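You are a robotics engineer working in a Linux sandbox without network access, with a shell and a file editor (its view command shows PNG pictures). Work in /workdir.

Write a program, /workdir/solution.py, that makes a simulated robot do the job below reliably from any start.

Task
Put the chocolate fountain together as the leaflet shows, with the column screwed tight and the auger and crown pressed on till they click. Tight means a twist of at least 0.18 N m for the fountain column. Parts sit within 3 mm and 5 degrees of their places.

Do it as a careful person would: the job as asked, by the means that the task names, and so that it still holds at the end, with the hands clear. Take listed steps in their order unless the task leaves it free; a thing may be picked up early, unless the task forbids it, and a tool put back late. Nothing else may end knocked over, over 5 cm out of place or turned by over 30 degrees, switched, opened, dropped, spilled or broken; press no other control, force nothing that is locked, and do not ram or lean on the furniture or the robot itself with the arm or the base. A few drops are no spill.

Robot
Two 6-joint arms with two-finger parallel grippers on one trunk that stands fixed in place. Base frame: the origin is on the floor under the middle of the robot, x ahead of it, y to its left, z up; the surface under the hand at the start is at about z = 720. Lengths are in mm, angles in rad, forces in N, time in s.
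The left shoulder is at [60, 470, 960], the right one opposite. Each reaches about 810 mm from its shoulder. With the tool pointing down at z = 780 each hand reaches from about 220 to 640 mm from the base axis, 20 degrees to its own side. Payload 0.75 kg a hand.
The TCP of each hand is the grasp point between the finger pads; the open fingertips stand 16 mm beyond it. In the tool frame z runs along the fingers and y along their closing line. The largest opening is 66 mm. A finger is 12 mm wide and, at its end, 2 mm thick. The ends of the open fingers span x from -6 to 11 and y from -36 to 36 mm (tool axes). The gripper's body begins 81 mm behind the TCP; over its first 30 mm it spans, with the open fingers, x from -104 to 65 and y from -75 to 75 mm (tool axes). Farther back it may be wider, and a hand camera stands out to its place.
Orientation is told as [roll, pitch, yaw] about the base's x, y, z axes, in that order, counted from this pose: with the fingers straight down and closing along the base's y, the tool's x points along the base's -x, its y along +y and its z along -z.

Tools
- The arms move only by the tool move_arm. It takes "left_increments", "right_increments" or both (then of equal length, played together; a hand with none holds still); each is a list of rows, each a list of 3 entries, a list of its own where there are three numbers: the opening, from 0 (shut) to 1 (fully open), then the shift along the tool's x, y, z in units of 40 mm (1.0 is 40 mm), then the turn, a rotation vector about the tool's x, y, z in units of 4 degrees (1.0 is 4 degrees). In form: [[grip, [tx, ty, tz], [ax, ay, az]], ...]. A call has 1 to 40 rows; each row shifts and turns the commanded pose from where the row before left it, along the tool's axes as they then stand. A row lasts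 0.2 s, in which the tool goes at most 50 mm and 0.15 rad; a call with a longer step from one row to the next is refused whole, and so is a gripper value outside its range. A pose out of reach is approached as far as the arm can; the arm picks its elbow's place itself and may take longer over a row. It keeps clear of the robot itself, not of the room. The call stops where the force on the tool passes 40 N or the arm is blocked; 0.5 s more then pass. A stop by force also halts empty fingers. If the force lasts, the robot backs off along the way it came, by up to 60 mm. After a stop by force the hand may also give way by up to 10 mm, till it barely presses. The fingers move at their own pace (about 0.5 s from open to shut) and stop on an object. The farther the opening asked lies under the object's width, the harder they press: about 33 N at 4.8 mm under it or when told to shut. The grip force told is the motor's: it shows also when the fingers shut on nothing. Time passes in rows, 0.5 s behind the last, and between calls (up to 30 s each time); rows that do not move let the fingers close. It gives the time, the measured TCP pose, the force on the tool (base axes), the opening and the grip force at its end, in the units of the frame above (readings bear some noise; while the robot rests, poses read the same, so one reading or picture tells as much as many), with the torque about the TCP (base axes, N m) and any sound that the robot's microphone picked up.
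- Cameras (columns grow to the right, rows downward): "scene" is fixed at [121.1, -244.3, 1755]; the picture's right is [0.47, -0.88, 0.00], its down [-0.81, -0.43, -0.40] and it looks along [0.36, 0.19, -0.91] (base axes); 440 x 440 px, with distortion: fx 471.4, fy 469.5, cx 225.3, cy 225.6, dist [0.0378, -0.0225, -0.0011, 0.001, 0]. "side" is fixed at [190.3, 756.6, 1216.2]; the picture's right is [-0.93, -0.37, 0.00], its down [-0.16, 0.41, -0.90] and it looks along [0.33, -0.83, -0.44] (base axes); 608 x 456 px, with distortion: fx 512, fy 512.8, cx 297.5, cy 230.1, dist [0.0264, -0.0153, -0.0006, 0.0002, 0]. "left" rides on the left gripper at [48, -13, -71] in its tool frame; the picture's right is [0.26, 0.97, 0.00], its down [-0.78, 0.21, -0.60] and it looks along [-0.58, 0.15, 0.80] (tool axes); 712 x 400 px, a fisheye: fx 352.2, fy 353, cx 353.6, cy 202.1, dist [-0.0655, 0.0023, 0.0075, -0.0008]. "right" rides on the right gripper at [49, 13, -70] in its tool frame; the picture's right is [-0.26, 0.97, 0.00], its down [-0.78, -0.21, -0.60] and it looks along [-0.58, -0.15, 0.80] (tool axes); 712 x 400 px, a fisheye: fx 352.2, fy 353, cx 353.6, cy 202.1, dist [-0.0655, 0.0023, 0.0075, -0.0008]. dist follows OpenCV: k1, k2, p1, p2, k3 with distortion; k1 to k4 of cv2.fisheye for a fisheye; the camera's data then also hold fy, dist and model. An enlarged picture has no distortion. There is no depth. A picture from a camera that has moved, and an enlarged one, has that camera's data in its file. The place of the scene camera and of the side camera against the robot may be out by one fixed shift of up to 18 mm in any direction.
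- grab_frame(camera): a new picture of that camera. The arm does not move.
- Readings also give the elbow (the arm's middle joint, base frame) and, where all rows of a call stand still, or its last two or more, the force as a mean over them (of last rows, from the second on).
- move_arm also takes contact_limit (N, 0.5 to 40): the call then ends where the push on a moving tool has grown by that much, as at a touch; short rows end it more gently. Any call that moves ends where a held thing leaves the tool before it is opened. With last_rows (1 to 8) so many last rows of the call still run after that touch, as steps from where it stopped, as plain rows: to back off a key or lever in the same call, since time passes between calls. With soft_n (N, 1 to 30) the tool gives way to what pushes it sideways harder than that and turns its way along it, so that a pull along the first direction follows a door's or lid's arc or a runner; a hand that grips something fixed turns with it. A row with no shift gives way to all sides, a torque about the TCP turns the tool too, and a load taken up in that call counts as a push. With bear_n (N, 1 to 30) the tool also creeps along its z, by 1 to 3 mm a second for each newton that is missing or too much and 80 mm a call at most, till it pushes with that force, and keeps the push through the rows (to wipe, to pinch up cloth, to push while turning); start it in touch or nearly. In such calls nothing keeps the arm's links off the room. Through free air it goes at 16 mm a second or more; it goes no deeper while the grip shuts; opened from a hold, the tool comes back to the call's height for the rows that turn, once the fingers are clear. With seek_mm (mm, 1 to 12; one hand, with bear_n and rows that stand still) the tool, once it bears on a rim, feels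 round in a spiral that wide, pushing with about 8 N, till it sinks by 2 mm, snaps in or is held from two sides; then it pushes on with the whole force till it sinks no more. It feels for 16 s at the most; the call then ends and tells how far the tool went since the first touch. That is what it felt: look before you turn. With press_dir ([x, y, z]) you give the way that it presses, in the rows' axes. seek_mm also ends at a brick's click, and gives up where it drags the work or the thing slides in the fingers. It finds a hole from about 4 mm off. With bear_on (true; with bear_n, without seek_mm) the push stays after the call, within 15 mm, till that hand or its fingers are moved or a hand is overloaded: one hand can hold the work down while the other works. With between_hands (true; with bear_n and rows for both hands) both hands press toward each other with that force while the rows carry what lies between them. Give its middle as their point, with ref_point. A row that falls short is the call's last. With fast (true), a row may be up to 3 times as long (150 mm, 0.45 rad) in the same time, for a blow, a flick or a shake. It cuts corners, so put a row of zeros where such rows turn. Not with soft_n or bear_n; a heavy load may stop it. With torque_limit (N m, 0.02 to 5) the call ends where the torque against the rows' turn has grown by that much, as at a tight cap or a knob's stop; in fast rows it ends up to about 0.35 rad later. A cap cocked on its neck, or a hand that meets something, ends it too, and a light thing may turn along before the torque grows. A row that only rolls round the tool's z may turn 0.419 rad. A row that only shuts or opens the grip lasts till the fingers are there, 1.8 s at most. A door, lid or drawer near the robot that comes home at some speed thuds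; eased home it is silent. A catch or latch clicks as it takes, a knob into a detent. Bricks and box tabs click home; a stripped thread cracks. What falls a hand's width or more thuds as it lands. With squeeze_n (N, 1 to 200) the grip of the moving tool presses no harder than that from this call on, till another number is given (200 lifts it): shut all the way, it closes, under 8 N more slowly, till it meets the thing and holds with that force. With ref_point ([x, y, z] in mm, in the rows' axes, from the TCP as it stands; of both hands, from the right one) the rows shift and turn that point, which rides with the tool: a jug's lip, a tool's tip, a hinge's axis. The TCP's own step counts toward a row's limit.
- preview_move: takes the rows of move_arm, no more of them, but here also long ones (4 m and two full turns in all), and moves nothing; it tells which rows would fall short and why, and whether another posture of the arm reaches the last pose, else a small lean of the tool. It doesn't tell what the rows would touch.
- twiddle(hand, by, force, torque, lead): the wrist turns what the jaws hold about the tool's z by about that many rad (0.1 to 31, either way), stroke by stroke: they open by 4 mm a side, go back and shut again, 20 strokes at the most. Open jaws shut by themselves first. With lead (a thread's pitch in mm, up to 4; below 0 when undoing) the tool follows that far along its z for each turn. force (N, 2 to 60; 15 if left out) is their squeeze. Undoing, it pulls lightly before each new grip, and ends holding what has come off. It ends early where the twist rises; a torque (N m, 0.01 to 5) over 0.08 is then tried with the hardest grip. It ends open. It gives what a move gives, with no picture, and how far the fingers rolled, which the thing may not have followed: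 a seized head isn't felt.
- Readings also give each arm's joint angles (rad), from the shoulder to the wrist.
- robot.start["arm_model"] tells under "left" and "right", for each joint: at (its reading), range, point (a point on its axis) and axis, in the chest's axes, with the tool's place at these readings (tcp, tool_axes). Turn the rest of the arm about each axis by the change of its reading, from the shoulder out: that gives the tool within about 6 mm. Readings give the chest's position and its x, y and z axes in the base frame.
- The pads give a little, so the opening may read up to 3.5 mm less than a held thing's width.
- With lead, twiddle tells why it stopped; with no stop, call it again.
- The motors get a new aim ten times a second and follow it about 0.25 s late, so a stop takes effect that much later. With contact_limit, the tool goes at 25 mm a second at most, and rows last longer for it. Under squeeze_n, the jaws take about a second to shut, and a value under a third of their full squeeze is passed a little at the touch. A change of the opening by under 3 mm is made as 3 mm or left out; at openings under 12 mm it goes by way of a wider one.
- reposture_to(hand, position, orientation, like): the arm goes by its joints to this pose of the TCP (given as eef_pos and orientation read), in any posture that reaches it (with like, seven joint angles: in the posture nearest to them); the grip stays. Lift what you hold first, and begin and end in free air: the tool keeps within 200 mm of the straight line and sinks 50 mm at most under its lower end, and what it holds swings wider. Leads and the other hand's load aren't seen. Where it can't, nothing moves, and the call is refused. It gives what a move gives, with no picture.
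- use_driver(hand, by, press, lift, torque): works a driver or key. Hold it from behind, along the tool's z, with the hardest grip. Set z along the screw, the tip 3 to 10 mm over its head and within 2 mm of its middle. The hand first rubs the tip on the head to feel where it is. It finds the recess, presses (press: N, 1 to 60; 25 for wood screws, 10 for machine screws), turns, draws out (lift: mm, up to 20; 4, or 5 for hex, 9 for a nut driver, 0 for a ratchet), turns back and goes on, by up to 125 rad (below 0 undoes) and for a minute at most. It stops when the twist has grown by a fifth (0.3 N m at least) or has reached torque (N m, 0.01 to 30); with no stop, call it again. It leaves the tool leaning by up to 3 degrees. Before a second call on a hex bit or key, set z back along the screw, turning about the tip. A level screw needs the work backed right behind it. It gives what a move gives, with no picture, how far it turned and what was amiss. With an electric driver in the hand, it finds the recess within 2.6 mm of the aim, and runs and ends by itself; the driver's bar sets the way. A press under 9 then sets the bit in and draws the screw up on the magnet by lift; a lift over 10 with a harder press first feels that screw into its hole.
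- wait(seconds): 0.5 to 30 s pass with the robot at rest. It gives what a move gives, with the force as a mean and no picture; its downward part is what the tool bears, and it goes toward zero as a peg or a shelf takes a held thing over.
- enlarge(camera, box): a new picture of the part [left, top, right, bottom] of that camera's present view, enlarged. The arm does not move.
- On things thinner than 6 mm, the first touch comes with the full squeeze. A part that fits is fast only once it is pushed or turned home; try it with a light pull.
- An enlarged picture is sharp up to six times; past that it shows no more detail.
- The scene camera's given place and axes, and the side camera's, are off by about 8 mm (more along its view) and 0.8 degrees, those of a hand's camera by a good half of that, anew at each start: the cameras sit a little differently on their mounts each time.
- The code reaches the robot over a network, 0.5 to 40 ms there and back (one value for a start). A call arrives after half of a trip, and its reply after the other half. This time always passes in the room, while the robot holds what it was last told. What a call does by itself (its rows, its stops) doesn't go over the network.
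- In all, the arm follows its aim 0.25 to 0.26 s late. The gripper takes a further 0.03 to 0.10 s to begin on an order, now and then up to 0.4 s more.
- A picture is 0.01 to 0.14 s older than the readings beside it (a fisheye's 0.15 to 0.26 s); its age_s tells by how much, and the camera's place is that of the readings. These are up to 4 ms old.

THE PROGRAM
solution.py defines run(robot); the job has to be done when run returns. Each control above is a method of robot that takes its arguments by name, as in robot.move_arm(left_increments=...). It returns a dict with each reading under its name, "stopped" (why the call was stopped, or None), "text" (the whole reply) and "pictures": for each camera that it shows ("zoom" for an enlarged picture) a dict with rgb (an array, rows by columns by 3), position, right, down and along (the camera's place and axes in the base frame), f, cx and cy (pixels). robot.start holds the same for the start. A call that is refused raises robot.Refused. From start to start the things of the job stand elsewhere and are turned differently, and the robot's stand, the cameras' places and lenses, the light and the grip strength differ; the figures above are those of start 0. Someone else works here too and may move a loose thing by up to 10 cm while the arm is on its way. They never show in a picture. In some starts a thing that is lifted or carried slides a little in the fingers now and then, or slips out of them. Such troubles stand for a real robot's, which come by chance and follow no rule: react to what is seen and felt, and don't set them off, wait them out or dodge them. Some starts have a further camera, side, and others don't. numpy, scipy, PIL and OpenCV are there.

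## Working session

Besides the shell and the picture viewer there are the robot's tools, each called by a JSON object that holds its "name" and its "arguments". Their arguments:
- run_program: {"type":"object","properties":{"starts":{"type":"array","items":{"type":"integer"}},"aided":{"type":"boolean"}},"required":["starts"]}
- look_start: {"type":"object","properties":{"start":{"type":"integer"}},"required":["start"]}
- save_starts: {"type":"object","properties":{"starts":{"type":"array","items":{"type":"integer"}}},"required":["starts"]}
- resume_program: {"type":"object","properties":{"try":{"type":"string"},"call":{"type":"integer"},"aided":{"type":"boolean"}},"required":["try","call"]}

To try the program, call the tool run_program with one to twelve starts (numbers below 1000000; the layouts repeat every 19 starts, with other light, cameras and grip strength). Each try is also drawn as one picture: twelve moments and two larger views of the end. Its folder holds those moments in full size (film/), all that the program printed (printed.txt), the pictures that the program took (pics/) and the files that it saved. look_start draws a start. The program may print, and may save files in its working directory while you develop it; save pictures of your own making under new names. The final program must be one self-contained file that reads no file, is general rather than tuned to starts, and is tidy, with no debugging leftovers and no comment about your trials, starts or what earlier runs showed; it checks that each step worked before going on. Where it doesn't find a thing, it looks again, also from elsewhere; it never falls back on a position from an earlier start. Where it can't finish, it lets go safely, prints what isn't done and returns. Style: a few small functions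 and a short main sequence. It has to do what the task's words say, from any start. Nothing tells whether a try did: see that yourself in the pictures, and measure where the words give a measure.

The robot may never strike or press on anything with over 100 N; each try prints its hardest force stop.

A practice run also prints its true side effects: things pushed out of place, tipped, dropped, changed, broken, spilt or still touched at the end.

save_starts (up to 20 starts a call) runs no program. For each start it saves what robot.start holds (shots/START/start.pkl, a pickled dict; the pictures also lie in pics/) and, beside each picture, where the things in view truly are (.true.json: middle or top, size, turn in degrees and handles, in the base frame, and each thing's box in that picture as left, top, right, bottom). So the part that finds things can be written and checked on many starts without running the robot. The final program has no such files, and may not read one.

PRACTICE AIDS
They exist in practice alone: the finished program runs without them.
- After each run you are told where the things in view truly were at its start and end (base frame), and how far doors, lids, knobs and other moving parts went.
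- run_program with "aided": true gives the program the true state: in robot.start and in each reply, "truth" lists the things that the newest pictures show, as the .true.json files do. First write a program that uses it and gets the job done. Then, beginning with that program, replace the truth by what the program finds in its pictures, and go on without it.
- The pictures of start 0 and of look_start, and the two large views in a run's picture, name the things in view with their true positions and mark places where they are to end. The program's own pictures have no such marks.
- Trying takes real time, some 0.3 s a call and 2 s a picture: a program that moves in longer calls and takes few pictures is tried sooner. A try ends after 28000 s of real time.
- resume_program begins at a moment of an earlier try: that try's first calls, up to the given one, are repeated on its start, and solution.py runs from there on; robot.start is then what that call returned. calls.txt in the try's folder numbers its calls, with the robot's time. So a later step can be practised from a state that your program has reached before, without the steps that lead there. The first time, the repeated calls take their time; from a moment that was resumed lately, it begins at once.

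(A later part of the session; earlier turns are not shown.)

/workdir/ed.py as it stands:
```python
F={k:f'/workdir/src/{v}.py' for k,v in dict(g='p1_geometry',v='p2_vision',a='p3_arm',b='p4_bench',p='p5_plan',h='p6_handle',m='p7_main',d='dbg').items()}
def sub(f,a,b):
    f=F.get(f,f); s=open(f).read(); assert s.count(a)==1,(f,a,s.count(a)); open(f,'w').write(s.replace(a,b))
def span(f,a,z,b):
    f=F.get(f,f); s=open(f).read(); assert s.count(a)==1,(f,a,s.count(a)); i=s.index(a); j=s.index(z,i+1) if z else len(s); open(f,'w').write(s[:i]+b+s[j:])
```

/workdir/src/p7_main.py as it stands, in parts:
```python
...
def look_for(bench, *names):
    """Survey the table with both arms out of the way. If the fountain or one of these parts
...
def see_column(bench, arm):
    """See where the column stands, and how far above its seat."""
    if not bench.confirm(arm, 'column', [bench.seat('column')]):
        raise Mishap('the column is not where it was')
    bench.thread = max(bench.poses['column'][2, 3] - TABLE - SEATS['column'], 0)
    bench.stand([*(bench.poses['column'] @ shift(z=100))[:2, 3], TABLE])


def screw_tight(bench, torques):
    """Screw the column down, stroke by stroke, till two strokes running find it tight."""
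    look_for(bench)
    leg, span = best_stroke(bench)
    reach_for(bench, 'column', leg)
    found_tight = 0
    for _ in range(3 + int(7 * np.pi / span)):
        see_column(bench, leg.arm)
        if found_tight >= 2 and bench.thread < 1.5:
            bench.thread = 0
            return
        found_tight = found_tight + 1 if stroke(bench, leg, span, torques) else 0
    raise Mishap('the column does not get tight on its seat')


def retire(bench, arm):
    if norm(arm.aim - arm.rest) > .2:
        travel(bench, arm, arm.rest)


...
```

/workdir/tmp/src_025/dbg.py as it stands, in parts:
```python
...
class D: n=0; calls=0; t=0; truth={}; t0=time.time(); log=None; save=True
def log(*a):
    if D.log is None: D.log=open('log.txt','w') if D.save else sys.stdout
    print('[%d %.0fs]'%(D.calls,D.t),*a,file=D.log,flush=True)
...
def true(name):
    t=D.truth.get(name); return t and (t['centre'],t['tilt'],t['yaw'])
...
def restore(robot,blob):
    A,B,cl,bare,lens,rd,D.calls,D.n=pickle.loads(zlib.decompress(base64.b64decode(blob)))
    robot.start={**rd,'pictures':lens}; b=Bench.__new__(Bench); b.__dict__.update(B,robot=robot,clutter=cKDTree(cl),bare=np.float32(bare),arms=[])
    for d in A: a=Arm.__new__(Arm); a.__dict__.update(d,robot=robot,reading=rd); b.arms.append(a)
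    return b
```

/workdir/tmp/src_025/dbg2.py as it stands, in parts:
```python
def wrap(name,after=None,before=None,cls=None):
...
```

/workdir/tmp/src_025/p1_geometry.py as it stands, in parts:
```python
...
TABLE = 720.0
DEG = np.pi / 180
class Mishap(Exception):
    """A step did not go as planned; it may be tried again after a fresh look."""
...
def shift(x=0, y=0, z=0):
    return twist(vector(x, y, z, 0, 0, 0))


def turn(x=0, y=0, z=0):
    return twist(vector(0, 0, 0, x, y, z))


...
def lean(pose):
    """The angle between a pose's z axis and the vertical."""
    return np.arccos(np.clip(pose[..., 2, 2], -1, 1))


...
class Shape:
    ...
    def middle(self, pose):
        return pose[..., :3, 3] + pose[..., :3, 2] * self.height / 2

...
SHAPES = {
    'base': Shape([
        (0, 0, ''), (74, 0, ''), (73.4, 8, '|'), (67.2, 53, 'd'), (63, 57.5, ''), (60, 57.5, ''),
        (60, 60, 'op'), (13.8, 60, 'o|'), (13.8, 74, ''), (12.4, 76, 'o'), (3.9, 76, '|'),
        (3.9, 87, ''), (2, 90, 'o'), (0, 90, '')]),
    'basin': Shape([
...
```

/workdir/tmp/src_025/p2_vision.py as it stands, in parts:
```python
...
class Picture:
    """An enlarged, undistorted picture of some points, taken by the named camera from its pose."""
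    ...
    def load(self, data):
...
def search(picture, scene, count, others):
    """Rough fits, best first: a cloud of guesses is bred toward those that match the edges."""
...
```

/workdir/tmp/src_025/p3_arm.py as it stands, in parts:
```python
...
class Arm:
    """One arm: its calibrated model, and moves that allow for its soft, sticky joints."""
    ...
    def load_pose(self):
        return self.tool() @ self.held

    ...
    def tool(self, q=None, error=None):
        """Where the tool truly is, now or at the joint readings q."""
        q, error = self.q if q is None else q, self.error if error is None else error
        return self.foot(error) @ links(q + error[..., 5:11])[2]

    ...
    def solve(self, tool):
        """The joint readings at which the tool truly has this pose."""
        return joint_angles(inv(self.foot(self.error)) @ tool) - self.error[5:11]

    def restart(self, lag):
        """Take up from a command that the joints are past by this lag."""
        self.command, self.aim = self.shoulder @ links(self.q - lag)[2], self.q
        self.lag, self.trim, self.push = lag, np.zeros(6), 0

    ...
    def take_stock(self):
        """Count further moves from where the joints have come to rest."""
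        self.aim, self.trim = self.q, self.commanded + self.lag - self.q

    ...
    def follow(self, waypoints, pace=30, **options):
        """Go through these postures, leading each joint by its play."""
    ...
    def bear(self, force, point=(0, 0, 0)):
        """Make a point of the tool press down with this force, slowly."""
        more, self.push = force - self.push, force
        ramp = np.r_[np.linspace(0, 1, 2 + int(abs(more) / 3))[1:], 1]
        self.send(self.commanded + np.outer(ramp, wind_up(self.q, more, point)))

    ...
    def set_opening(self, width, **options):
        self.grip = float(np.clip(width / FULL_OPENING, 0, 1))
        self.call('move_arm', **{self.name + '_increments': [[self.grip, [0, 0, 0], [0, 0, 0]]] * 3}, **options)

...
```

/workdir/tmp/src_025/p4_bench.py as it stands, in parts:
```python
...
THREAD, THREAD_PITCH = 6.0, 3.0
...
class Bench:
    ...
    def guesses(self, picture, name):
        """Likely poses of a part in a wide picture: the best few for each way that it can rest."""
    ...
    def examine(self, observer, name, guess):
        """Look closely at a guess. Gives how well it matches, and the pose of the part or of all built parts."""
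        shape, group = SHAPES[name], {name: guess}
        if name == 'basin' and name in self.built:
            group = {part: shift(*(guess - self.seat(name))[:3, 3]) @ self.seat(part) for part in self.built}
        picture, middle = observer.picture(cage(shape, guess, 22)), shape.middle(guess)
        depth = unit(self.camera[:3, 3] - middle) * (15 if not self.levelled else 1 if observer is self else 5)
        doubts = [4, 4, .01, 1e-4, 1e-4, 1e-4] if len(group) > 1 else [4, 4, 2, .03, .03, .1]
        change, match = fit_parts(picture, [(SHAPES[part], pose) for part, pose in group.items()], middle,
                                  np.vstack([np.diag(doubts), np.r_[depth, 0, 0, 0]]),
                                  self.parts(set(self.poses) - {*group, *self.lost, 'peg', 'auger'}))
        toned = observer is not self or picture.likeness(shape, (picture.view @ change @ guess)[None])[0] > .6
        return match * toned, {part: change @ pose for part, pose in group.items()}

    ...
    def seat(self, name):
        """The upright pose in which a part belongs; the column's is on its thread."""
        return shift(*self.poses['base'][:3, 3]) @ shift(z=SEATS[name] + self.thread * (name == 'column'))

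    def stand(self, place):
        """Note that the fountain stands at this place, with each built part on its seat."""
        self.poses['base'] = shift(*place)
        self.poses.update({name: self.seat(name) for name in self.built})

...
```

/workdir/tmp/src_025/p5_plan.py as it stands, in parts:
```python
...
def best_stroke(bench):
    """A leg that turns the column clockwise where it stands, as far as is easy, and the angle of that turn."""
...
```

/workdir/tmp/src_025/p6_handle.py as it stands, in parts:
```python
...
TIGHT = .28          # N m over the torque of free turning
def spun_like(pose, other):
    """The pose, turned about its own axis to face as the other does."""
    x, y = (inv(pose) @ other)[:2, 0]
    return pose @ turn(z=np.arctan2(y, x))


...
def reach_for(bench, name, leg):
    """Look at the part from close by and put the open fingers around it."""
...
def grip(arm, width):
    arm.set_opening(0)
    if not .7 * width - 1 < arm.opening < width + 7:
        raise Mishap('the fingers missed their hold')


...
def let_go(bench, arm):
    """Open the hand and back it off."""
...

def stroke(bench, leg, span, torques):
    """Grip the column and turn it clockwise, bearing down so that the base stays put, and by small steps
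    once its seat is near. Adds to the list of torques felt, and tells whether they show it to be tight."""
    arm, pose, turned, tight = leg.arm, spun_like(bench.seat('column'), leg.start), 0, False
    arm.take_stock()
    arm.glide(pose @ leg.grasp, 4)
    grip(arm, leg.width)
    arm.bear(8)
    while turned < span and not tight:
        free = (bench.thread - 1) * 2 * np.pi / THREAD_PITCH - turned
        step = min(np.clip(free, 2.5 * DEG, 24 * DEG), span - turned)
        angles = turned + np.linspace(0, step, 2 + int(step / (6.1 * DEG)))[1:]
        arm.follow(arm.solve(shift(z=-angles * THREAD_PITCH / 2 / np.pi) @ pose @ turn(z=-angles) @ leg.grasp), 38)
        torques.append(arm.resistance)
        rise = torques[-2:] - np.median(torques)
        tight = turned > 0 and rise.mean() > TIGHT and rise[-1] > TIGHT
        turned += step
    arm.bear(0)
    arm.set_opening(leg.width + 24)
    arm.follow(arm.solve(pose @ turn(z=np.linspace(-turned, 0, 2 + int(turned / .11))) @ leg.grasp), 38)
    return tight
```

```bash
cd /workdir && cat > scr.py <<'E'
import re,glob,sys,numpy as np
for fn in sorted(sum((glob.glob(f'runs/{r}*/log.txt') for r in sys.argv[1:]),[])):
    t=open(fn).read()
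    L=[[float(x) for x in re.findall(r'-?[\d.]+',l.split('] left')[1])] for l in t.split('\n') if re.search(r's\] left .*\(',l)]
    if not L: continue
    L=np.array(L); d=(-np.diff(L[:,2])+120)%360-120
    o=re.findall(r'stroke (T|F).* o ([\d.]+)',t)
    print(fn[5:-8].replace('start',''),*re.findall(r'SCREW (.).* tilt (\d+ \d+)',t)[0],'sum',int(d.sum()),d.astype(int)[-4:],'drift',np.hypot(*np.diff(L[:,3:5],axis=0).T).round().astype(int),'turn',int((L[-1,7]-L[0,7]+180)%360-180),'wide',[i for i,(a,b) in enumerate(o) if abs(float(b)-35)>2])
E
python3 scr.py 024 025; grep -n -A3 "^383\|^ *383" runs/025_start54/calls.txt | cut -c1-200 | head -5
```

```text
024_40 l 0 180 sum 728 [181 180   5   1] drift [0 0 1 0 0 1] turn -1 wide []
024_41 l 0 180 sum 727 [179 179  10   0] drift [0 0 0 1 0 0] turn 0 wide []
024_42 r 50 60 sum 728 [63 61 52  0] drift [0 0 0 0 0 0 0 0 1 1 1 0 0] turn 0 wide []
024_43 r 30 108 sum 728 [110 109  72   1] drift [0 0 0 0 0 0 0 0] turn 0 wide []
024_45 r 40 84 sum 728 [88 83 51  1] drift [0 0 0 0 0 3 0 0 0 3] turn -5 wide [5]
024_46 r 0 180 sum 726 [180 182   2   0] drift [0 0 0 0 0 1] turn -2 wide []
024_47 l 40 60 sum 729 [58 60 60  2] drift [0 1 0 0 0 0 0 1 0 0 0 0 4] turn -6 wide [3, 6]
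024_49 r 0 180 sum 727 [179 180   9   1] drift [0 0 0 1 0 1] turn 0 wide []
025_48 r 0 180 sum 687 [181 180 146   0] drift [0 0 0 0 1] turn -2 wide []
025_50 r 0 180 sum 742 [181 180  19   2] drift [0 0 0 0 1 0] turn -5 wide []
025_51 r 20 144 sum 730 [145 144   6   2] drift [0 0 0 0 0 1 1] turn 0 wide []
025_52 l 20 144 sum 728 [144 143   5   0] drift [1 0 0 0 1 1 0] turn -2 wide []
025_53 l 40 84 sum 729 [82  2 52  1] drift [0 0 0 0 1 0 1 0 3 0 1] turn -6 wide [0, 4, 6]
025_54 r 20 144 sum 742 [144   1  20   1] drift [0 3 1 0 0 2 0 1] turn -7 wide []
025_55 r 40 108 sum 728 [107  95  94   0] drift [ 0  4  0  1  1 11  2  1] turn -18 wide [5]
025_56 r 0 180 sum 727 [179 177  12   0] drift [0 0 0 1 0 1] turn 0 wide []
383:383 501.7 s move_arm
384-384 503.0 s move_arm
385-385 505.4 s move_arm
386-386 506.7 s move_arm
```

```bash
cd /workdir && for s in 48 50; do echo == $s; ./lg 025_start$s "passed column" 400 | grep -E "SCREW|stroke|s. left |MISHAP|FITTED col|sunk col|passed col" | cut -c1-170 | head -24; done; head -c 1500 runs/025_start48/printed.txt; ls runs/025_start48 | grep -v "^f[0-9]"
```

```text
== 48
[253 355s] passed column 114 [0. 1. 115.] 1 est [-0.5 0.2 107.9]
[282 376s] sunk column [1. 0.2 61.8]
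[298 389s] sunk column [0.7 0.2 -0.2]
[300 390s] passed column 62 [-1. 2. 64.] 2 est [0.1 -0.1 56.7]
[337 417s] sunk column [1.4 -1.4 -1.7]
[342 423s] FITTED column True [0. 0. 0.] 0.0 [0. 0. 6.] 0
[350 430s] SCREW right 0.83 tilt 0 180
[359 446s] left 5.4 (856,328,([480,-188,765],0,-67))
[373 471s] stroke False 9 9 5 9 6 8 7 7 n 8 sd0.01 o 35.0
[375 472s] left 3.8 (854,148,([480,-188,765],0,-67))
[389 498s] stroke False 9 8 5 10 7 6 12 11 n 8 sd0.02 o 35.0
[391 498s] left 2.1 (853,327,([480,-188,765],0,-67))
[424 540s] stroke False 14 12 17 12 17 14 11 7 13 12 6 13 12 11 n 27 sd0.03 o 35.0
[426 540s] left 0.9 (851,147,([480,-188,765],0,-67))
[492 607s] stroke True 11 9 11 12 11 11 6 10 6 4 7 12 36 55 n 60 sd0.07 o 35.0
[494 608s] left 0 (850,1,([480,-188,765],0,-67))
[502 618s] stroke True 42 52 n 2 sd0.05 o 35.3
[504 619s] left 0 (850,1,([479,-189,765],0,-69))
== 50
[251 367s] passed column 114 [0. 2. 114.] 1 est [-0.2 -0. 107.3]
[282 390s] sunk column [0.2 1. 61.5]
[298 403s] sunk column [0. -0.8 -1.6]
[300 404s] passed column 61 [-2. 1. 62.] 2 est [0.1 -1.1 55.5]
[338 432s] sunk column [1.7 1. 7.4]
[347 440s] sunk column [-1.2 -0.7 -1.]
[349 441s] passed column 7 [0. 1. 9.] 1 est [-1.1 -0.8 2.1]
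[352 443s] sunk column [-0.6 -1.4 -0.8]
[357 449s] FITTED column True [0. 0. 0.] 0.0 [0. 0. 6.] 0
[365 458s] SCREW right 0.83 tilt 0 180
[374 475s] left 5.4 (856,49,([529,-178,765],0,-101))
[388 500s] stroke False 6 7 7 6 8 4 4 6 n 8 sd0.01 o 35.1
[390 501s] left 4.0 (855,228,([529,-178,765],0,-101))
[404 526s] stroke False 8 2 8 5 5 7 2 5 n 8 sd0.02 o 35.1
[406 527s] left 2.4 (853,49,([529,-178,765],0,-102))
[424 556s] stroke False 7 6 7 3 5 9 8 7 13 9 12 6 n 12 sd0.03 o 34.8
[426 557s] left 0.8 (852,228,([529,-178,765],0,-102))
[505 638s] stroke False 8 7 3 6 10 12 12 10 11 9 12 9 11 11 n 73 sd0.03 o 34.8
[507 639s] left 0 (850,48,([529,-178,765],0,-102))
[577 711s] stroke True 11 8 6 7 9 11 11 13 33 36 27 25 40 45 n 64 sd0.08 o 34.8
[579 712s] left 0 (850,29,([529,-179,765],0,-105))
[587 722s] stroke True 43 58 n 2 sd0.08 o 34.8
[589 723s] left 0 (850,27,([529,-179,765],0,-106))
[802 979s] MISHAP grip the fingers missed their hold
The fountain is assembled.
calls.txt
ck121.txt
ck180.txt
ck344.txt
ck509.txt
ck591.txt
ck67.txt
ck711.txt
ck808.txt
film
film.png
log.txt
pics
printed.txt
solution.py
```

```bash
cd /workdir && python3 - <<'E'
from ed import *
span('h','def stroke',None,'''def stroke(bench, leg, span, torques):
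    """Grip the column and turn it clockwise, bearing down so that the base stays put, and by small steps
    once its seat is near. Adds to the list of torques felt, and tells whether they show it to be tight."""
    arm, turned, tight = leg.arm, 0, False
    grip(arm, leg.width)
    arm.take_stock()
    pose = spun_like(bench.seat('column'), leg.start)
    pose = pose @ shift(y=(inv(pose) @ arm.tool())[1, 3])
    grasp = inv(pose) @ arm.tool()
    arm.bear(8)
    while turned < span and not tight:
        free = (bench.thread - 1) * 2 * np.pi / THREAD_PITCH - turned
        step = min(np.clip(free, 2.5 * DEG, 24 * DEG), span - turned)
        angles = turned + np.linspace(0, step, 2 + int(step / (6.1 * DEG)))[1:]
        arm.follow(arm.solve(shift(z=-angles * THREAD_PITCH / 2 / np.pi) @ pose @ turn(z=-angles) @ grasp), 38)
        torques.append(arm.resistance)
        rise = torques[-2:] - np.median(torques)
        tight = turned > 0 and rise.mean() > TIGHT and rise[-1] > TIGHT
        turned += step
    arm.bear(0)
    bench.stand([*(arm.tool() @ inv(grasp) @ shift(z=100))[:2, 3], TABLE])
    let_go(bench, arm)
    return tight
''')
span('m','def screw_tight','def retire','''def screw_tight(bench, torques):
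    """Screw the column down, stroke by stroke, till two strokes running find it tight on its seat."""
    look_for(bench)
    leg, span = best_stroke(bench)
    found_tight = 0
    for _ in range(3 + int(7 * np.pi / span)):
        reach_for(bench, 'column', leg._replace(start=spun_like(bench.seat('column'), leg.start)))
        see_column(bench, leg.arm)
        found_tight = found_tight + 1 if stroke(bench, leg, span, torques) else 0
        if found_tight >= 2 and bench.thread < 1.5:
            bench.thread = 0
            return
    raise Mishap('the column does not get tight on its seat')


''')
sub('b',"        doubts = [4, 4, .01, 1e-4, 1e-4, 1e-4] if len(group) > 1 else [4, 4, 2, .03, .03, .1]\n",
"""        loose = 0.003 if len(group) > 1 else 1 if lean(guess) < .5 else 2.5
        doubts = [4, 4, *np.multiply([2, .03, .03, .04], loose)]
""")
E
cat > src/dbg3.py <<'E'
_send=Arm.send; _carry=carry; D.carry=False; D.drop=None
def carry(b,a,p):
    if D.drop is None:
        D.rng=np.random.default_rng(int(abs(np.sum(b.robot.start['pictures']['scene']['position']))*10)); D.drop=DROPS(D.rng); log('DROPS',D.drop)
    D.carry=True
    try: _carry(b,a,p)
    finally: D.carry=False
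def send(s,postures,**o):
    if D.carry and s.load in D.drop:
        D.drop.remove(s.load); k=D.rng.integers(2,ROWS); _send(s,postures[:k]); s.grip=min(1,(s.opening+8)/66)
        try: _send(s,postures[k:k+2])
        except Mishap: pass
        s.set_opening(0); s.restart(np.zeros(6)); raise Mishap('INJECTED %s %s'%(s.load,s.load_pose[:3,3].round()))
    _send(s,postures,**o)
Arm.send=send
wrap('survey',lambda r,b:[log('   true',n,true(n)) for n in b.lost],cls=Bench)
wrap('plan',before=lambda b,n:log('FROM',n,SHAPES[n].middle(b.poses[n]).round(),round(lean(b.poses[n])/DEG),true(n)))
ROWS=9
DROPS=lambda r:['auger','crown',str(r.choice(['basin','column','large tier','small tier']))]
E
./mkd dbg dbg2 dbg3
```

```text
(no output)
```

{"name": "run_program", "arguments": {"starts": [57,58,61,64,66,72,73,74], "aided": true}}

```text
start 57: the program ran to its end; ended at 364 s after 255 calls; force stops 0; side effects: none; picture: runs/026_start57/film.png
truly, at the start (base frame, mm): fountain base middle [584.0, -121.0, 765.0], turned -145.0 degrees; fountain basin middle [406.0, -358.0, 738.0], turned -167.0 degrees; large fountain tier middle [365.0, -18.0, 735.0], turned 71.0 degrees; middle fountain tier middle [527.0, 70.0, 735.0], turned 89.0 degrees; small fountain tier middle [547.0, 238.0, 735.0], turned -99.0 degrees; fountain auger middle [569.0, -385.0, 790.0], turned 109.0 degrees; fountain column middle [381.0, -203.0, 742.0], turned -178.0 degrees; fountain crown middle [388.0, 295.0, 732.0], turned -71.0 degrees; drying peg middle [569.0, -385.0, 733.0], turned 109.0 degrees
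truly, at the end (base frame, mm): fountain base middle [584.0, -121.0, 765.0], turned -145.0 degrees; fountain basin middle [584.0, -119.0, 798.0], turned 170.0 degrees; large fountain tier middle [365.0, -18.0, 735.0], turned 71.0 degrees; middle fountain tier middle [527.0, 70.0, 735.0], turned 89.0 degrees; small fountain tier middle [547.0, 238.0, 735.0], turned -99.0 degrees; fountain auger middle [566.0, -276.0, 731.0], turned -164.0 degrees; fountain column middle [381.0, -206.0, 742.0], turned -131.0 degrees; fountain crown middle [388.0, 295.0, 732.0], turned -71.0 degrees; tub lid middle [410.0, 726.0, 774.0], turned 124.0 degrees
put_on: INJECTED auger [ 600. -284.  865.]
put_on: the auger is not where it was
put_on: the auger is not where it was
put_on: the auger is not where it was
put_on: the auger is not where it was
put_on: the auger is not where it was
put_on: the auger is not where it was
Not done: auger, column, screwing the column tight, large tier, middle tier, small tier, crown

start 58: the program ran to its end; ended at 1126 s after 924 calls; force stops 0; side effects: none; picture: runs/026_start58/film.png
truly, at the start (base frame, mm): fountain base middle [301.0, -310.0, 765.0], turned -104.0 degrees; fountain basin middle [321.0, -519.0, 738.0], turned -176.0 degrees; large fountain tier middle [447.0, -18.0, 735.0], turned 76.0 degrees; middle fountain tier middle [493.0, -223.0, 735.0], turned -102.0 degrees; small fountain tier middle [571.0, 109.0, 735.0], turned -119.0 degrees; fountain auger middle [574.0, -553.0, 790.0], turned 96.0 degrees; fountain column middle [498.0, -376.0, 742.0], turned 15.0 degrees; fountain crown middle [328.0, -129.0, 732.0], turned -45.0 degrees; wide stock bag middle [480.0, 352.0, 760.0],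 turned 75.0 degrees
truly, at the end (base frame, mm): fountain base middle [301.0, -309.0, 765.0], turned -104.0 degrees; fountain basin middle [300.0, -309.0, 798.0], turned -91.0 degrees; large fountain tier middle [301.0, -310.0, 833.0], turned 69.0 degrees; middle fountain tier middle [301.0, -309.0, 861.0], turned -88.0 degrees; small fountain tier middle [301.0, -310.0, 887.0], turned -154.0 degrees; fountain auger middle [301.0, -309.0, 852.0], turned 136.0 degrees; fountain column middle [301.0, -309.0, 850.0], turned -55.0 degrees; fountain crown middle [267.0, -66.0, 732.0], turned 179.0 degrees
put_on: INJECTED auger [ 501. -448.  826.]
put_on: INJECTED large tier [423. -60. 816.]
put_on: INJECTED crown [ 308. -131.  864.]
put_on: no grasp suits the crown
put_on: no grasp suits the crown
put_on: no grasp suits the crown
put_on: no grasp suits the crown
put_on: no grasp suits the crown
put_on: no grasp suits the crown
Not done: crown

start 61: the program ran to its end; ended at 2362 s after 2109 calls; force stops 0; side effects: stock bag is still touched; picture: runs/026_start61/film.png
truly, at the start (base frame, mm): fountain base middle [677.0, -141.0, 765.0], turned 43.0 degrees; fountain basin middle [525.0, -414.0, 738.0], turned -25.0 degrees; large fountain tier middle [405.0, -46.0, 735.0], turned -153.0 degrees; middle fountain tier middle [563.0, 30.0, 735.0], turned 90.0 degrees; small fountain tier middle [547.0, 189.0, 735.0], turned -2.0 degrees; fountain auger middle [741.0, -439.0, 790.0], turned 82.0 degrees; fountain column middle [500.0, -227.0, 742.0], turned 31.0 degrees; fountain crown middle [377.0, 134.0, 732.0], turned 132.0 degrees; wide stock bag middle [392.0, 410.0, 760.0], turned 95.0 degrees
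truly, at the end (base frame, mm): 
put_on: INJECTED auger [ 754. -310.  861.]
put_on: INJECTED large tier [440. -27. 848.]
put_on: INJECTED crown [444. 121. 919.]
put_on: not found: crown
put_on: no grasp suits the crown
put_on: not found: crown
put_on: the crown is not where it was
put_on: the crown is not where it was
put_on: the crown is not where it was
Not done: crown, the last look at the fountain

start 64: the program ran to its end; ended at 1684 s after 1470 calls; force stops 0; side effects: none; picture: runs/026_start64/film.png
truly, at the start (base frame, mm): fountain base middle [552.0, -22.0, 765.0], turned -118.0 degrees; fountain basin middle [389.0, -312.0, 738.0], turned -107.0 degrees; large fountain tier middle [573.0, 201.0, 735.0], turned -86.0 degrees; middle fountain tier middle [406.0, 238.0, 735.0], turned -40.0 degrees; small fountain tier middle [345.0, -5.0, 735.0], turned -62.0 degrees; fountain auger middle [591.0, -314.0, 790.0], turned 81.0 degrees; fountain column middle [608.0, -221.0, 742.0], turned -11.0 degrees; fountain crown middle [361.0, 370.0, 732.0], turned 116.0 degrees; drying peg middle [591.0, -314.0, 733.0], turned 81.0 degrees
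truly, at the end (base frame, mm): fountain base middle [552.0, -25.0, 765.0], turned -120.0 degrees; fountain basin middle [553.0, -25.0, 798.0], turned -148.0 degrees; large fountain tier middle [552.0, -24.0, 833.0], turned -170.0 degrees; middle fountain tier middle [552.0, -26.0, 861.0], turned 29.0 degrees; small fountain tier middle [553.0, -25.0, 887.0], turned -133.0 degrees; fountain auger middle [552.0, -25.0, 852.0], turned 73.0 degrees; fountain column middle [552.0, -25.0, 850.0], turned -68.0 degrees; fountain crown middle [283.0, 29.0, 732.0], turned -41.0 degrees; tub lid middle [320.0, 799.0, 774.0], turned 130.0 degrees; food tub middle [320.0, 799.0, 746.0], turned 130.0 degrees; wide stock bag middle [382.0, 557.0, 760.0], turned 89.0 degrees
put_on: INJECTED auger [ 620. -228.  870.]
put_on: INJECTED large tier [596. 194. 916.]
put_on: the crown is not where it was
put_on: INJECTED crown [433. 300. 920.]
put_on: not found: crown
put_on: the crown is not seen in the hand
put_on: the crown is not where it was
put_on: the crown is not where it was
put_on: no grasp suits the crown
Not done: crown

start 66: the program ran to its end; ended at 2216 s after 2562 calls; force stops 0; side effects: none; picture: runs/026_start66/film.png
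truly, at the start (base frame, mm): fountain base middle [611.0, 51.0, 765.0], turned 76.0 degrees; fountain basin middle [378.0, -180.0, 738.0], turned 165.0 degrees; large fountain tier middle [413.0, 159.0, 735.0], turned -171.0 degrees; middle fountain tier middle [627.0, 226.0, 735.0], turned 84.0 degrees; small fountain tier middle [581.0, 353.0, 735.0], turned -35.0 degrees; fountain auger middle [644.0, -169.0, 790.0], turned 131.0 degrees; fountain column middle [546.0, -191.0, 742.0], turned 45.0 degrees; fountain crown middle [403.0, 395.0, 732.0], turned 80.0 degrees
truly, at the end (base frame, mm): fountain base middle [611.0, 51.0, 765.0], turned 76.0 degrees; fountain basin middle [612.0, 51.0, 798.0], turned 163.0 degrees; large fountain tier middle [413.0, 159.0, 735.0], turned -171.0 degrees; middle fountain tier middle [627.0, 226.0, 735.0], turned 84.0 degrees; small fountain tier middle [581.0, 353.0, 735.0], turned -35.0 degrees; fountain auger middle [678.0, -13.0, 731.0], turned -62.0 degrees; fountain column middle [547.0, -193.0, 742.0], turned -2.0 degrees; fountain crown middle [403.0, 395.0, 732.0], turned 80.0 degrees; tub lid middle [373.0, 899.0, 774.0], turned 129.0 degrees
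put_on: INJECTED auger [ 641. -161.  885.]
put_on: no grasp suits the auger
put_on: no grasp suits the auger
put_on: no grasp suits the auger
put_on: no grasp suits the auger
put_on: no grasp suits the auger
put_on: no grasp suits the auger
Not done: auger, column, screwing the column tight, large tier, middle tier, small tier, crown

start 72: the program ran to its end; ended at 368 s after 266 calls; force stops 0; side effects: none; picture: runs/026_start72/film.png
truly, at the start (base frame, mm): fountain base middle [548.0, 33.0, 765.0], turned 128.0 degrees; fountain basin middle [353.0, -174.0, 738.0], turned 77.0 degrees; large fountain tier middle [308.0, 52.0, 735.0], turned -19.0 degrees; middle fountain tier middle [374.0, 216.0, 735.0], turned 34.0 degrees; small fountain tier middle [604.0, 198.0, 735.0], turned -26.0 degrees; fountain auger middle [471.0, -274.0, 790.0], turned 88.0 degrees; fountain column middle [586.0, -241.0, 742.0], turned -104.0 degrees; fountain crown middle [513.0, 453.0, 732.0], turned -75.0 degrees; drying peg middle [471.0, -274.0, 733.0], turned 88.0 degrees
truly, at the end (base frame, mm): fountain base middle [548.0, 33.0, 765.0], turned 128.0 degrees; fountain basin middle [548.0, 32.0, 798.0], turned 77.0 degrees; large fountain tier middle [308.0, 52.0, 735.0], turned -19.0 degrees; middle fountain tier middle [374.0, 216.0, 735.0], turned 34.0 degrees; small fountain tier middle [604.0, 198.0, 735.0], turned -26.0 degrees; fountain auger middle [533.0, -153.0, 731.0], turned 178.0 degrees; fountain column middle [586.0, -241.0, 742.0], turned -104.0 degrees; fountain crown middle [513.0, 453.0, 732.0], turned -75.0 degrees
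put_on: INJECTED auger [ 510. -222.  844.]
put_on: the auger is not where it was
put_on: the auger is not where it was
put_on: the auger is not where it was
put_on: the auger is not where it was
put_on: the auger is not where it was
put_on: the auger is not where it was
Not done: auger, column, screwing the column tight, large tier, middle tier, small tier, crown

start 73: the program ran to its end; ended at 2392 s after 2348 calls; force stops 0; side effects: none; picture: runs/026_start73/film.png
truly, at the start (base frame, mm): fountain base middle [526.0, -154.0, 765.0], turned 161.0 degrees; fountain basin middle [334.0, -364.0, 738.0], turned 87.0 degrees; large fountain tier middle [430.0, 36.0, 735.0], turned 178.0 degrees; middle fountain tier middle [354.0, -145.0, 735.0], turned -52.0 degrees; small fountain tier middle [600.0, 133.0, 735.0], turned -105.0 degrees; fountain auger middle [563.0, -459.0, 790.0], turned 80.0 degrees; fountain column middle [651.0, -256.0, 742.0], turned -95.0 degrees; fountain crown middle [504.0, 155.0, 732.0], turned 64.0 degrees; drying peg middle [563.0, -459.0, 733.0], turned 80.0 degrees
truly, at the end (base frame, mm): fountain base middle [528.0, -161.0, 765.0], turned 154.0 degrees; fountain basin middle [529.0, -161.0, 798.0], turned 52.0 degrees; large fountain tier middle [529.0, -161.0, 833.0], turned 173.0 degrees; middle fountain tier middle [528.0, -162.0, 861.0], turned -116.0 degrees; small fountain tier middle [529.0, -161.0, 887.0], turned -153.0 degrees; fountain auger middle [528.0, -161.0, 852.0], turned 104.0 degrees; fountain column middle [528.0, -161.0, 850.0], turned -55.0 degrees; fountain crown middle [394.0, 12.0, 742.0], turned 35.0 degrees
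put_on: INJECTED auger [ 574. -349.  866.]
put_on: INJECTED column [ 662. -183. 1000.]
put_on: the fingers missed their hold
put_on: INJECTED crown [370.  17. 753.]
put_on: not found: crown
put_on: not found: crown
put_on: no grasp suits the crown
put_on: not found: crown
put_on: the crown is not where it was
put_on: not found: crown
Not done: crown, the last look at the fountain

start 74: the program ran to its end; ended at 425 s after 306 calls; force stops 0; side effects: none; picture: runs/026_start74/film.png
truly, at the start (base frame, mm): fountain base middle [544.0, -47.0, 765.0], turned 175.0 degrees; fountain basin middle [369.0, -359.0, 738.0], turned 15.0 degrees; large fountain tier middle [363.0, 42.0, 735.0], turned 103.0 degrees; middle fountain tier middle [619.0, 116.0, 735.0], turned -13.0 degrees; small fountain tier middle [463.0, 237.0, 735.0], turned -157.0 degrees; fountain auger middle [690.0, -315.0, 790.0], turned 95.0 degrees; fountain column middle [587.0, -208.0, 742.0], turned -24.0 degrees; fountain crown middle [364.0, 237.0, 732.0], turned 179.0 degrees; wide stock bag middle [385.0, 501.0, 760.0], turned 88.0 degrees
truly, at the end (base frame, mm): fountain base middle [544.0, -47.0, 765.0], turned 175.0 degrees; fountain basin middle [545.0, -46.0, 798.0], turned -11.0 degrees; large fountain tier middle [363.0, 42.0, 735.0], turned 103.0 degrees; middle fountain tier middle [619.0, 116.0, 735.0], turned -13.0 degrees; small fountain tier middle [463.0, 237.0, 735.0], turned -157.0 degrees; fountain auger middle [723.0, -225.0, 731.0], turned 153.0 degrees; fountain column middle [587.0, -208.0, 742.0], turned -24.0 degrees; fountain crown middle [364.0, 237.0, 732.0], turned 179.0 degrees; tub lid middle [326.0, 743.0, 774.0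], turned 130.0 degrees; food tub middle [326.0, 743.0, 746.0], turned 130.0 degrees
put_on: INJECTED auger [ 703. -310.  863.]
put_on: the auger is not where it was
put_on: the auger is not where it was
put_on: the auger is not where it was
put_on: the auger is not where it was
put_on: the auger is not where it was
put_on: the auger is not where it was
Not done: auger, column, screwing the column tight, large tier, middle tier, small tier, crown
```

```bash
cd /workdir; python3 scr.py 026; for s in 57 72 74; do ./lg 026_start$s INJECTED 40 | grep -E "auger|FROM|PLAN" | cut -c1-130 | head -9; done; for s in 58 61 64 73; do grep -h -E "FROM crown|true crown" runs/026_start$s/log.txt | cut -c1-130| sed -n 2,3p; done
```

```text
026_58 r 0 180 sum 726 [181 180 180   5] drift [0 0 0 0 0] turn 0 wide []
026_61 r 50 60 sum 742 [61 60 60 19] drift [0 0 0 0 0 0 0 0 0 0 0 0 0] turn 0 wide []
026_64 r 40 84 sum 728 [83 84 85 58] drift [0 0 0 1 0 0 0 0 2] turn -1 wide []
026_73 r 20 144 sum 728 [145 144 147   8] drift [6 0 0 0 0 1] turn -7 wide []
[144 228s] MISHAP carry INJECTED auger [600. -284. 865.]
[156 240s] fit 73 auger m=0.09 z=1.6 [4.3 2.5 0.8 0.8 -0.7 0.]
[158 240s] fit 74 auger m=0.18 z=0.8 [-0.1 0.7 -0.2 1.1 0.8 -0.]
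[159 240s] fit 75 auger m=0.23 z=2.2 [-5.8 -3.1 -2.1 0.8 -0.7 -0.]
[160 240s] fit 76 auger m=0.09 z=1.7 [5.5 3. 0.3 -1. -0.5 0.]
[161 240s] fit 77 auger m=0.20 z=2.3 [-3.5 7.6 0.6 0.9 -0.7 0.]
[162 240s] fit 78 auger m=0.49 z=2.5 [-2.8 -1. 0.2 -2.3 -3.4 0.]
[163 240s] fit 79 auger m=0.19 z=0.9 [-3.4 0.2 -0. -0.5 -0.1 -0.]
[164 240s] fit 80 auger m=0.21 z=1.3 [1.1 -1.6 0.4 -1.3 -1.7 0.]
[146 222s] MISHAP carry INJECTED auger [510. -222. 844.]
[158 235s] fit 73 auger m=0.08 z=0.9 [0.9 -3. 0.2 -0.5 0.1 -0.]
[160 235s] fit 74 auger m=0.17 z=0.9 [-0.9 0.4 -0.1 1.2 1. -0.]
[161 235s] fit 75 auger m=0.28 z=5.1 [9.6 16.9 0.7 2.5 -1.1 0.]
[162 235s] fit 76 auger m=0.37 z=4.6 [-6.3 -11.1 -0.4 -5.5 1.8 -0.]
[163 235s] fit 77 auger m=0.24 z=4.0 [-12.9 6.3 0.2 -2. 1.4 0.]
[164 235s] fit 78 auger m=0.56 z=3.8 [-4.7 1.4 -0.2 5.3 -3.2 0.]
[165 235s] fit 79 auger m=0.28 z=2.5 [-5.2 -6.1 -0.4 1.2 -2.1 0.]
[166 235s] fit 80 auger m=0.09 z=1.5 [-3.8 0.6 -0.1 -0.1 -1.9 0.]
[143 235s] MISHAP carry INJECTED auger [703. -310. 863.]
[155 248s] fit 73 auger m=0.14 z=0.2 [0.6 0.2 -0. -0. -0.2 0.]
[157 248s] fit 74 auger m=0.28 z=4.5 [-12.9 4.3 -0. -0.1 -4.8 0.]
[158 248s] fit 75 auger m=0.17 z=2.6 [-7.8 2.1 0.4 -1.1 -2. 0.]
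[159 248s] fit 76 auger m=0.12 z=2.2 [2. 2.1 0.7 -2.2 2.5 0.]
[160 248s] fit 77 auger m=0.18 z=3.9 [-2.4 -5.9 -0.3 6. 1. -0.]
[161 248s] fit 78 auger m=0.18 z=1.1 [-3.3 -0.7 0. 1.1 -0.2 0.]
[162 248s] fit 79 auger m=0.38 z=0.4 [-0.2 -0.5 0.1 0.4 -0.6 0.]
[163 248s] fit 80 auger m=0.29 z=1.6 [-3.4 2.4 -0.4 -2.1 -0. -0.]
[790 1005s] FROM crown [ 304. -139.  733.] 0 ([328.0, -129.0, 732.0], 0, -45.0)
[856 1042s]    true crown ([267.0, -66.0, 732.0], 180, 179.0)
[970 1312s] FROM crown [400. 142. 737.] 0 ([377.0, 134.0, 732.0], 0, 132.0)
[1040 1361s]    true crown ([393.0, 184.0, 732.0], 180, -171.0)
[1058 1224s] FROM crown [373. 363. 735.] 0 ([361.0, 370.0, 732.0], 0, 116.0)
[1068 1238s] FROM crown [425. 302. 733.] 0 ([411.0, 308.0, 732.0], 0, 117.0)
[839 1059s] FROM crown [507. 156. 734.] 0 ([504.0, 155.0, 732.0], 0, 64.0)
[909 1102s]    true crown ([394.0, 12.0, 742.0], 67, 35.0)
```

```bash
cd /workdir && for s in 57 72 74 58 61 64 66 73; do echo == $s; ./lg 026_start$s INJECTED 3000 | sed '/held auger\|MISHAP reach_for/q' | grep -E "auger m=0.[5-9]|FROM|PLAN" | cut -c1-110 | tail -5;  ./lg 026_start$s INJECTED 3000 | grep -B1 -m1 "auger is not where" | head -1; done
```

```text
== 57
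[173 240s] fit 88 auger m=0.71 z=3.9 [-0.8 1.4 0. -3.1 -6. -0.]
[178 240s] FROM auger [462. -71. 776.] 7 ([566,-276,731],90,-164)
[178 240s] PLAN auger right 0.38 True tilt 30 w 21
[181 265s] fit 94 auger m=0.20 z=1.1 [-1.1 2.2 3.5 -0.5 -0.2 -0.1]
== 72
[164 235s] fit 78 auger m=0.56 z=3.8 [-4.7 1.4 -0.2 5.3 -3.2 0.]
[169 235s] FROM auger [380. 591. 776.] 6 ([533,-153,731],90,178)
[169 235s] PLAN auger left 0.49 True tilt 30 w 21
[172 255s] fit 84 auger m=0.39 z=0.7 [-0.4 1.1 1.8 0.9 -0.1 0.1]
== 74
[227 248s] fit 137 auger m=0.55 z=3.8 [-2.2 2.7 -0. -2.6 -5.8 0.]
[228 248s] fit 138 auger m=0.67 z=4.4 [-3. 2.3 -0. -2.6 -6.8 0.]
[229 248s] FROM auger [427. -40. 776.] 7 ([723,-225,731],89,153)
[229 248s] PLAN auger right 0.38 True tilt 30 w 21
[232 304s] fit 140 auger m=0.20 z=1.7 [-2.5 2.7 -5.6 -0.5 -1. -0.]
== 58
[157 242s] PLAN auger right 0.0 True tilt 0 w 21
[160 255s] fit 79 auger m=0.90 z=0.4 [0.5 -0.1 0.4 0. 0. -0.]
[168 266s] fit 80 auger m=0.92 z=0.6 [0.1 0.6 -0.3 -0.6 0.1 -0.1]
[168 266s] fit 81 auger m=0.93 z=0.5 [0.1 0.6 -0.4 -0.6 0.1 -0.1]
[168 266s] fit 82 auger m=0.93 z=0.5 [0.1 0.6 -0.4 -0.6 0.1 -0.1]
== 61
[159 249s] PLAN auger right 0.68 True tilt 45 w 21
[162 264s] fit 82 auger m=0.91 z=0.4 [0.6 -0.9 0.4 -0.1 0.1 -0.]
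[170 275s] fit 83 auger m=0.83 z=0.7 [0.5 -0.9 -0.2 0.9 0.6 0.1]
[170 275s] fit 84 auger m=0.80 z=0.5 [-0.7 -0.3 -0.4 0.5 -0.5 0.1]
[170 275s] fit 85 auger m=0.90 z=0.5 [-0.6 -0.4 -0.4 0.5 -0.4 0.1]
== 64
[375 320s] PLAN auger right 0.35 True tilt 30 w 21
[378 374s] fit 263 auger m=0.75 z=1.2 [0.7 1. 3.1 0. 0.2 -0.]
[386 386s] fit 264 auger m=0.81 z=1.1 [1.6 -0.1 0.4 0.9 0.1 0.3]
[386 386s] fit 265 auger m=0.92 z=1.0 [1.7 0.2 -2.3 0.8 0.1 0.3]
[386 386s] fit 266 auger m=0.96 z=0.9 [1.8 0.2 -2.4 0.7 0.2 0.3]
== 66
[638 691s] fit 320 auger m=0.52 z=0.4 [-0.6 -0. 1. -0.2 0.4 0.]
[724 777s] fit 357 auger m=0.50 z=5.9 [-15.2 -13.6 5.1 0.2 -5.9 0.]
[759 810s] fit 373 auger m=0.58 z=0.5 [-0.1 -0.6 -0.6 -2.1 -0. -0.4]
[764 818s] FROM auger [720. 764. 730.] 92 ([678,-13,731],90,-62)
[764 818s] PLAN auger right inf True tilt 45 w 21
== 73
[163 234s] PLAN auger right 0.06 True tilt 15 w 21
[166 247s] fit 80 auger m=0.83 z=0.9 [0.7 0.4 3. -0.1 0.2 -0.]
[174 258s] fit 81 auger m=0.96 z=1.4 [-0. 0.9 -2.5 -0.7 -0.6 -0.2]
[174 258s] fit 82 auger m=0.97 z=0.8 [0.2 0.9 -2.7 -0.7 -0.5 -0.2]
[174 258s] fit 83 auger m=0.96 z=0.7 [0.2 0.9 -2.7 -0.7 -0.5 -0.2]
```

```bash
cd /workdir && grep -h "FROM auger" runs/026_start{58,61,64,73}/log.txt | cut -c1-100; python3 - <<'E'
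import cv2,numpy as np
ims=[]
for s,n in ((57,88),(72,78),(74,138),(66,373)):
    im=cv2.resize(cv2.imread(f'runs/026_start{s}/f{n:03d}.jpg'),(330,330),interpolation=cv2.INTER_AREA); cv2.putText(im,f'{s}/{n}',(4,18),0,.6,(0,0,255),2); ims.append(im)
import glob
for s,n in ((57,157),(72,159),(74,156),(66,0)):
    fs=sorted(glob.glob(f'runs/026_start{s}/pics/*.png')); print(s,len(fs),fs[-1:])
    fs=sorted(glob.glob(f'runs/026_start{s}/film/*')); print(fs[-3:])
cv2.imwrite('tmp/a.png',np.hstack(ims[:4]))
E
```

```text
[63 119s] FROM auger [ 552. -561.  790.] 0 ([574.0, -553.0, 790.0], 0, 96.0)
[125 207s] FROM auger [ 552. -561.  790.] 0 ([574.0, -553.0, 790.0], 0, 96.0)
[157 242s] FROM auger [ 526. -490.  776.] 0 ([548.0, -482.0, 776.0], 0, 103.0)
[66 118s] FROM auger [ 767. -430.  790.] 0 ([741.0, -439.0, 790.0], 0, 82.0)
[127 206s] FROM auger [ 768. -431.  789.] 0 ([741.0, -439.0, 790.0], 0, 82.0)
[159 249s] FROM auger [ 761. -357.  776.] 0 ([736.0, -366.0, 776.0], 0, 93.0)
[135 129s] FROM auger [ 612. -318.  790.] 0 ([591.0, -314.0, 790.0], 0, 81.0)
[274 275s] FROM auger [ 613. -318.  789.] 0 ([591.0, -314.0, 790.0], 0, 81.0)
[375 320s] FROM auger [ 620. -275.  775.] 0 ([599.0, -272.0, 776.0], 0, 80.0)
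[64 119s] FROM auger [ 565. -459.  790.] 2 ([563.0, -459.0, 790.0], 0, 80.0)
[131 196s] FROM auger [ 565. -459.  790.] 2 ([563.0, -459.0, 790.0], 0, 80.0)
[163 234s] FROM auger [ 575. -394.  776.] 0 ([573.0, -395.0, 776.0], 0, 87.0)
57 147 ['runs/026_start57/pics/290_zoom.png']
['runs/026_start57/film/09_255s.png', 'runs/026_start57/film/10_326s.png', 'runs/026_start57/film/11_364s.png']
72 156 ['runs/026_start72/pics/303_zoom.png']
['runs/026_start72/film/09_254s.png', 'runs/026_start72/film/10_321s.png', 'runs/026_start72/film/11_368s.png']
74 199 ['runs/026_start74/pics/344_zoom.png']
['runs/026_start74/film/09_290s.png', 'runs/026_start74/film/10_356s.png', 'runs/026_start74/film/11_425s.png']
66 1570 ['runs/026_start66/pics/999_zoom.png']
['runs/026_start66/film/09_1497s.png', 'runs/026_start66/film/10_1842s.png', 'runs/026_start66/film/11_2216s.png']
```

View /workdir/tmp/a.png

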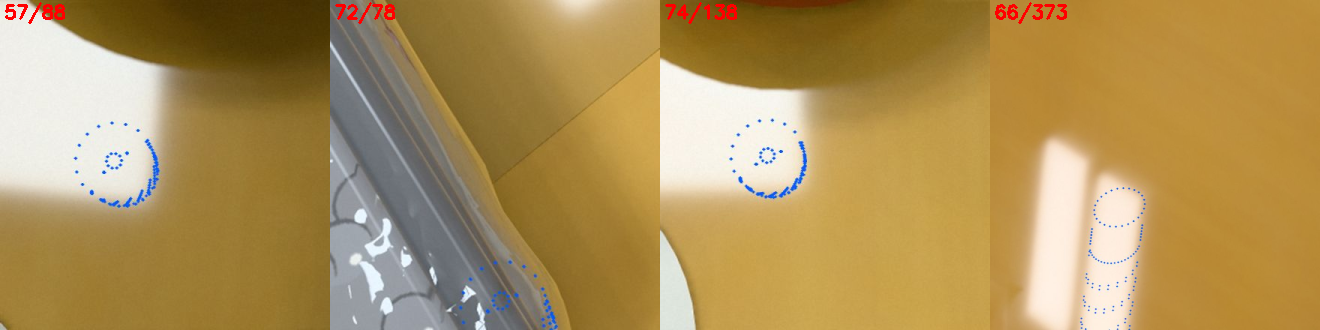

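```bash
cd /workdir && cat > ck.py <<'E'
# offline: load a checkpoint and the zoom pictures of a run
for f in ('p1_geometry','p2_vision','p3_arm','p4_bench','p5_plan','p6_handle','p7_main','dbg'): exec(open(f'/workdir/src/{f}.py').read())
import glob,json,re
D.save=False
class R: pass
def state(run,after=0):
    n=min(k for k in (int(f.split('/ck')[1][:-4]) for f in glob.glob(f'runs/{run}/ck*.txt')) if k>=after)
    return restore(R(),open(f'runs/{run}/ck{n}.txt','rb').read()),n
def zooms(run):
    calls=[int(l.split()[0]) for l in open(f'runs/{run}/calls.txt') if 'enlarge' in l]
    fs=sorted(glob.glob(f'runs/{run}/pics/*_zoom.png'),key=lambda f:int(f.split('/')[-1].split('_')[0]))
    assert len(fs)==len(calls),(len(fs),len(calls)); return dict(zip(calls,fs))
def pic(fn,camera):
    d=json.load(open(fn[:-3]+'json')); d['rgb']=cv2.imread(fn)[:,:,::-1].copy()
    p=Picture.__new__(Picture); p.camera,p.view=camera,inv(camera); p.load(d); return p
def sheet(ims,size=400,cols=4):
    ims=[cv2.resize(i,(size,size),interpolation=cv2.INTER_AREA) for i in ims]
    while len(ims)%cols: ims.append(ims[0]*0)
    cv2.imwrite('/workdir/tmp/a.png',np.vstack([np.hstack(ims[j:j+cols]) for j in range(0,len(ims),cols)])[:,:,::-1])
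E
cat > t1.py <<'E'
exec(open('ck.py').read())
ims=[]
for s,c in ((57,145),(72,147),(74,144),(66,140)):
    run=f'026_start{s}'; b,n=state(run,c); Z=zooms(run)
    k=next(k for k in Z if k>n and json.load(open(Z[k][:-3]+'json'))['f']<600)
    p=pic(Z[k],b.camera); b.lost=['auger']; t=time.time(); G=list(b.guesses(p,'auger'))
    print(s,n,k,round(time.time()-t,1),[(*SHAPES['auger'].middle(g)[:2].astype(int).tolist(),round(lean(g)/DEG)) for g in G])
    ims.append(p.rgb)
sheet(ims,440)
E
python3 t1.py
```

```text
57 149 157 4.2 [(597, -99, 0), (842, 457, 0), (582, -365, 0), (787, 322, 0), (465, -70, 0), (370, -45, 0), (740, -142, 0), (512, -57, 90), (937, -145, 90), (837, -7, 90)]
72 151 159 5.2 [(547, 50, 0), (450, 487, 0), (500, 292, 0), (385, 217, 0), (385, 590, 0), (875, 435, 0), (260, 80, 0), (562, 530, 90), (464, 465, 90), (437, 317, 90)]
74 148 156 5.4 [(556, -46, 0), (757, 535, 0), (700, -315, 0), (447, 130, 0), (355, -5, 0), (430, -40, 0), (497, 35, 0), (727, -295, 90), (467, 140, 90), (787, -102, 90)]
66 143 151 4.8 [(613, 49, 0), (482, 320, 0), (562, 175, 0), (762, 22, 0), (370, 137, 0), (390, 202, 0), (770, 40, 0), (505, 335, 90), (815, 40, 90), (877, 130, 90)]
```

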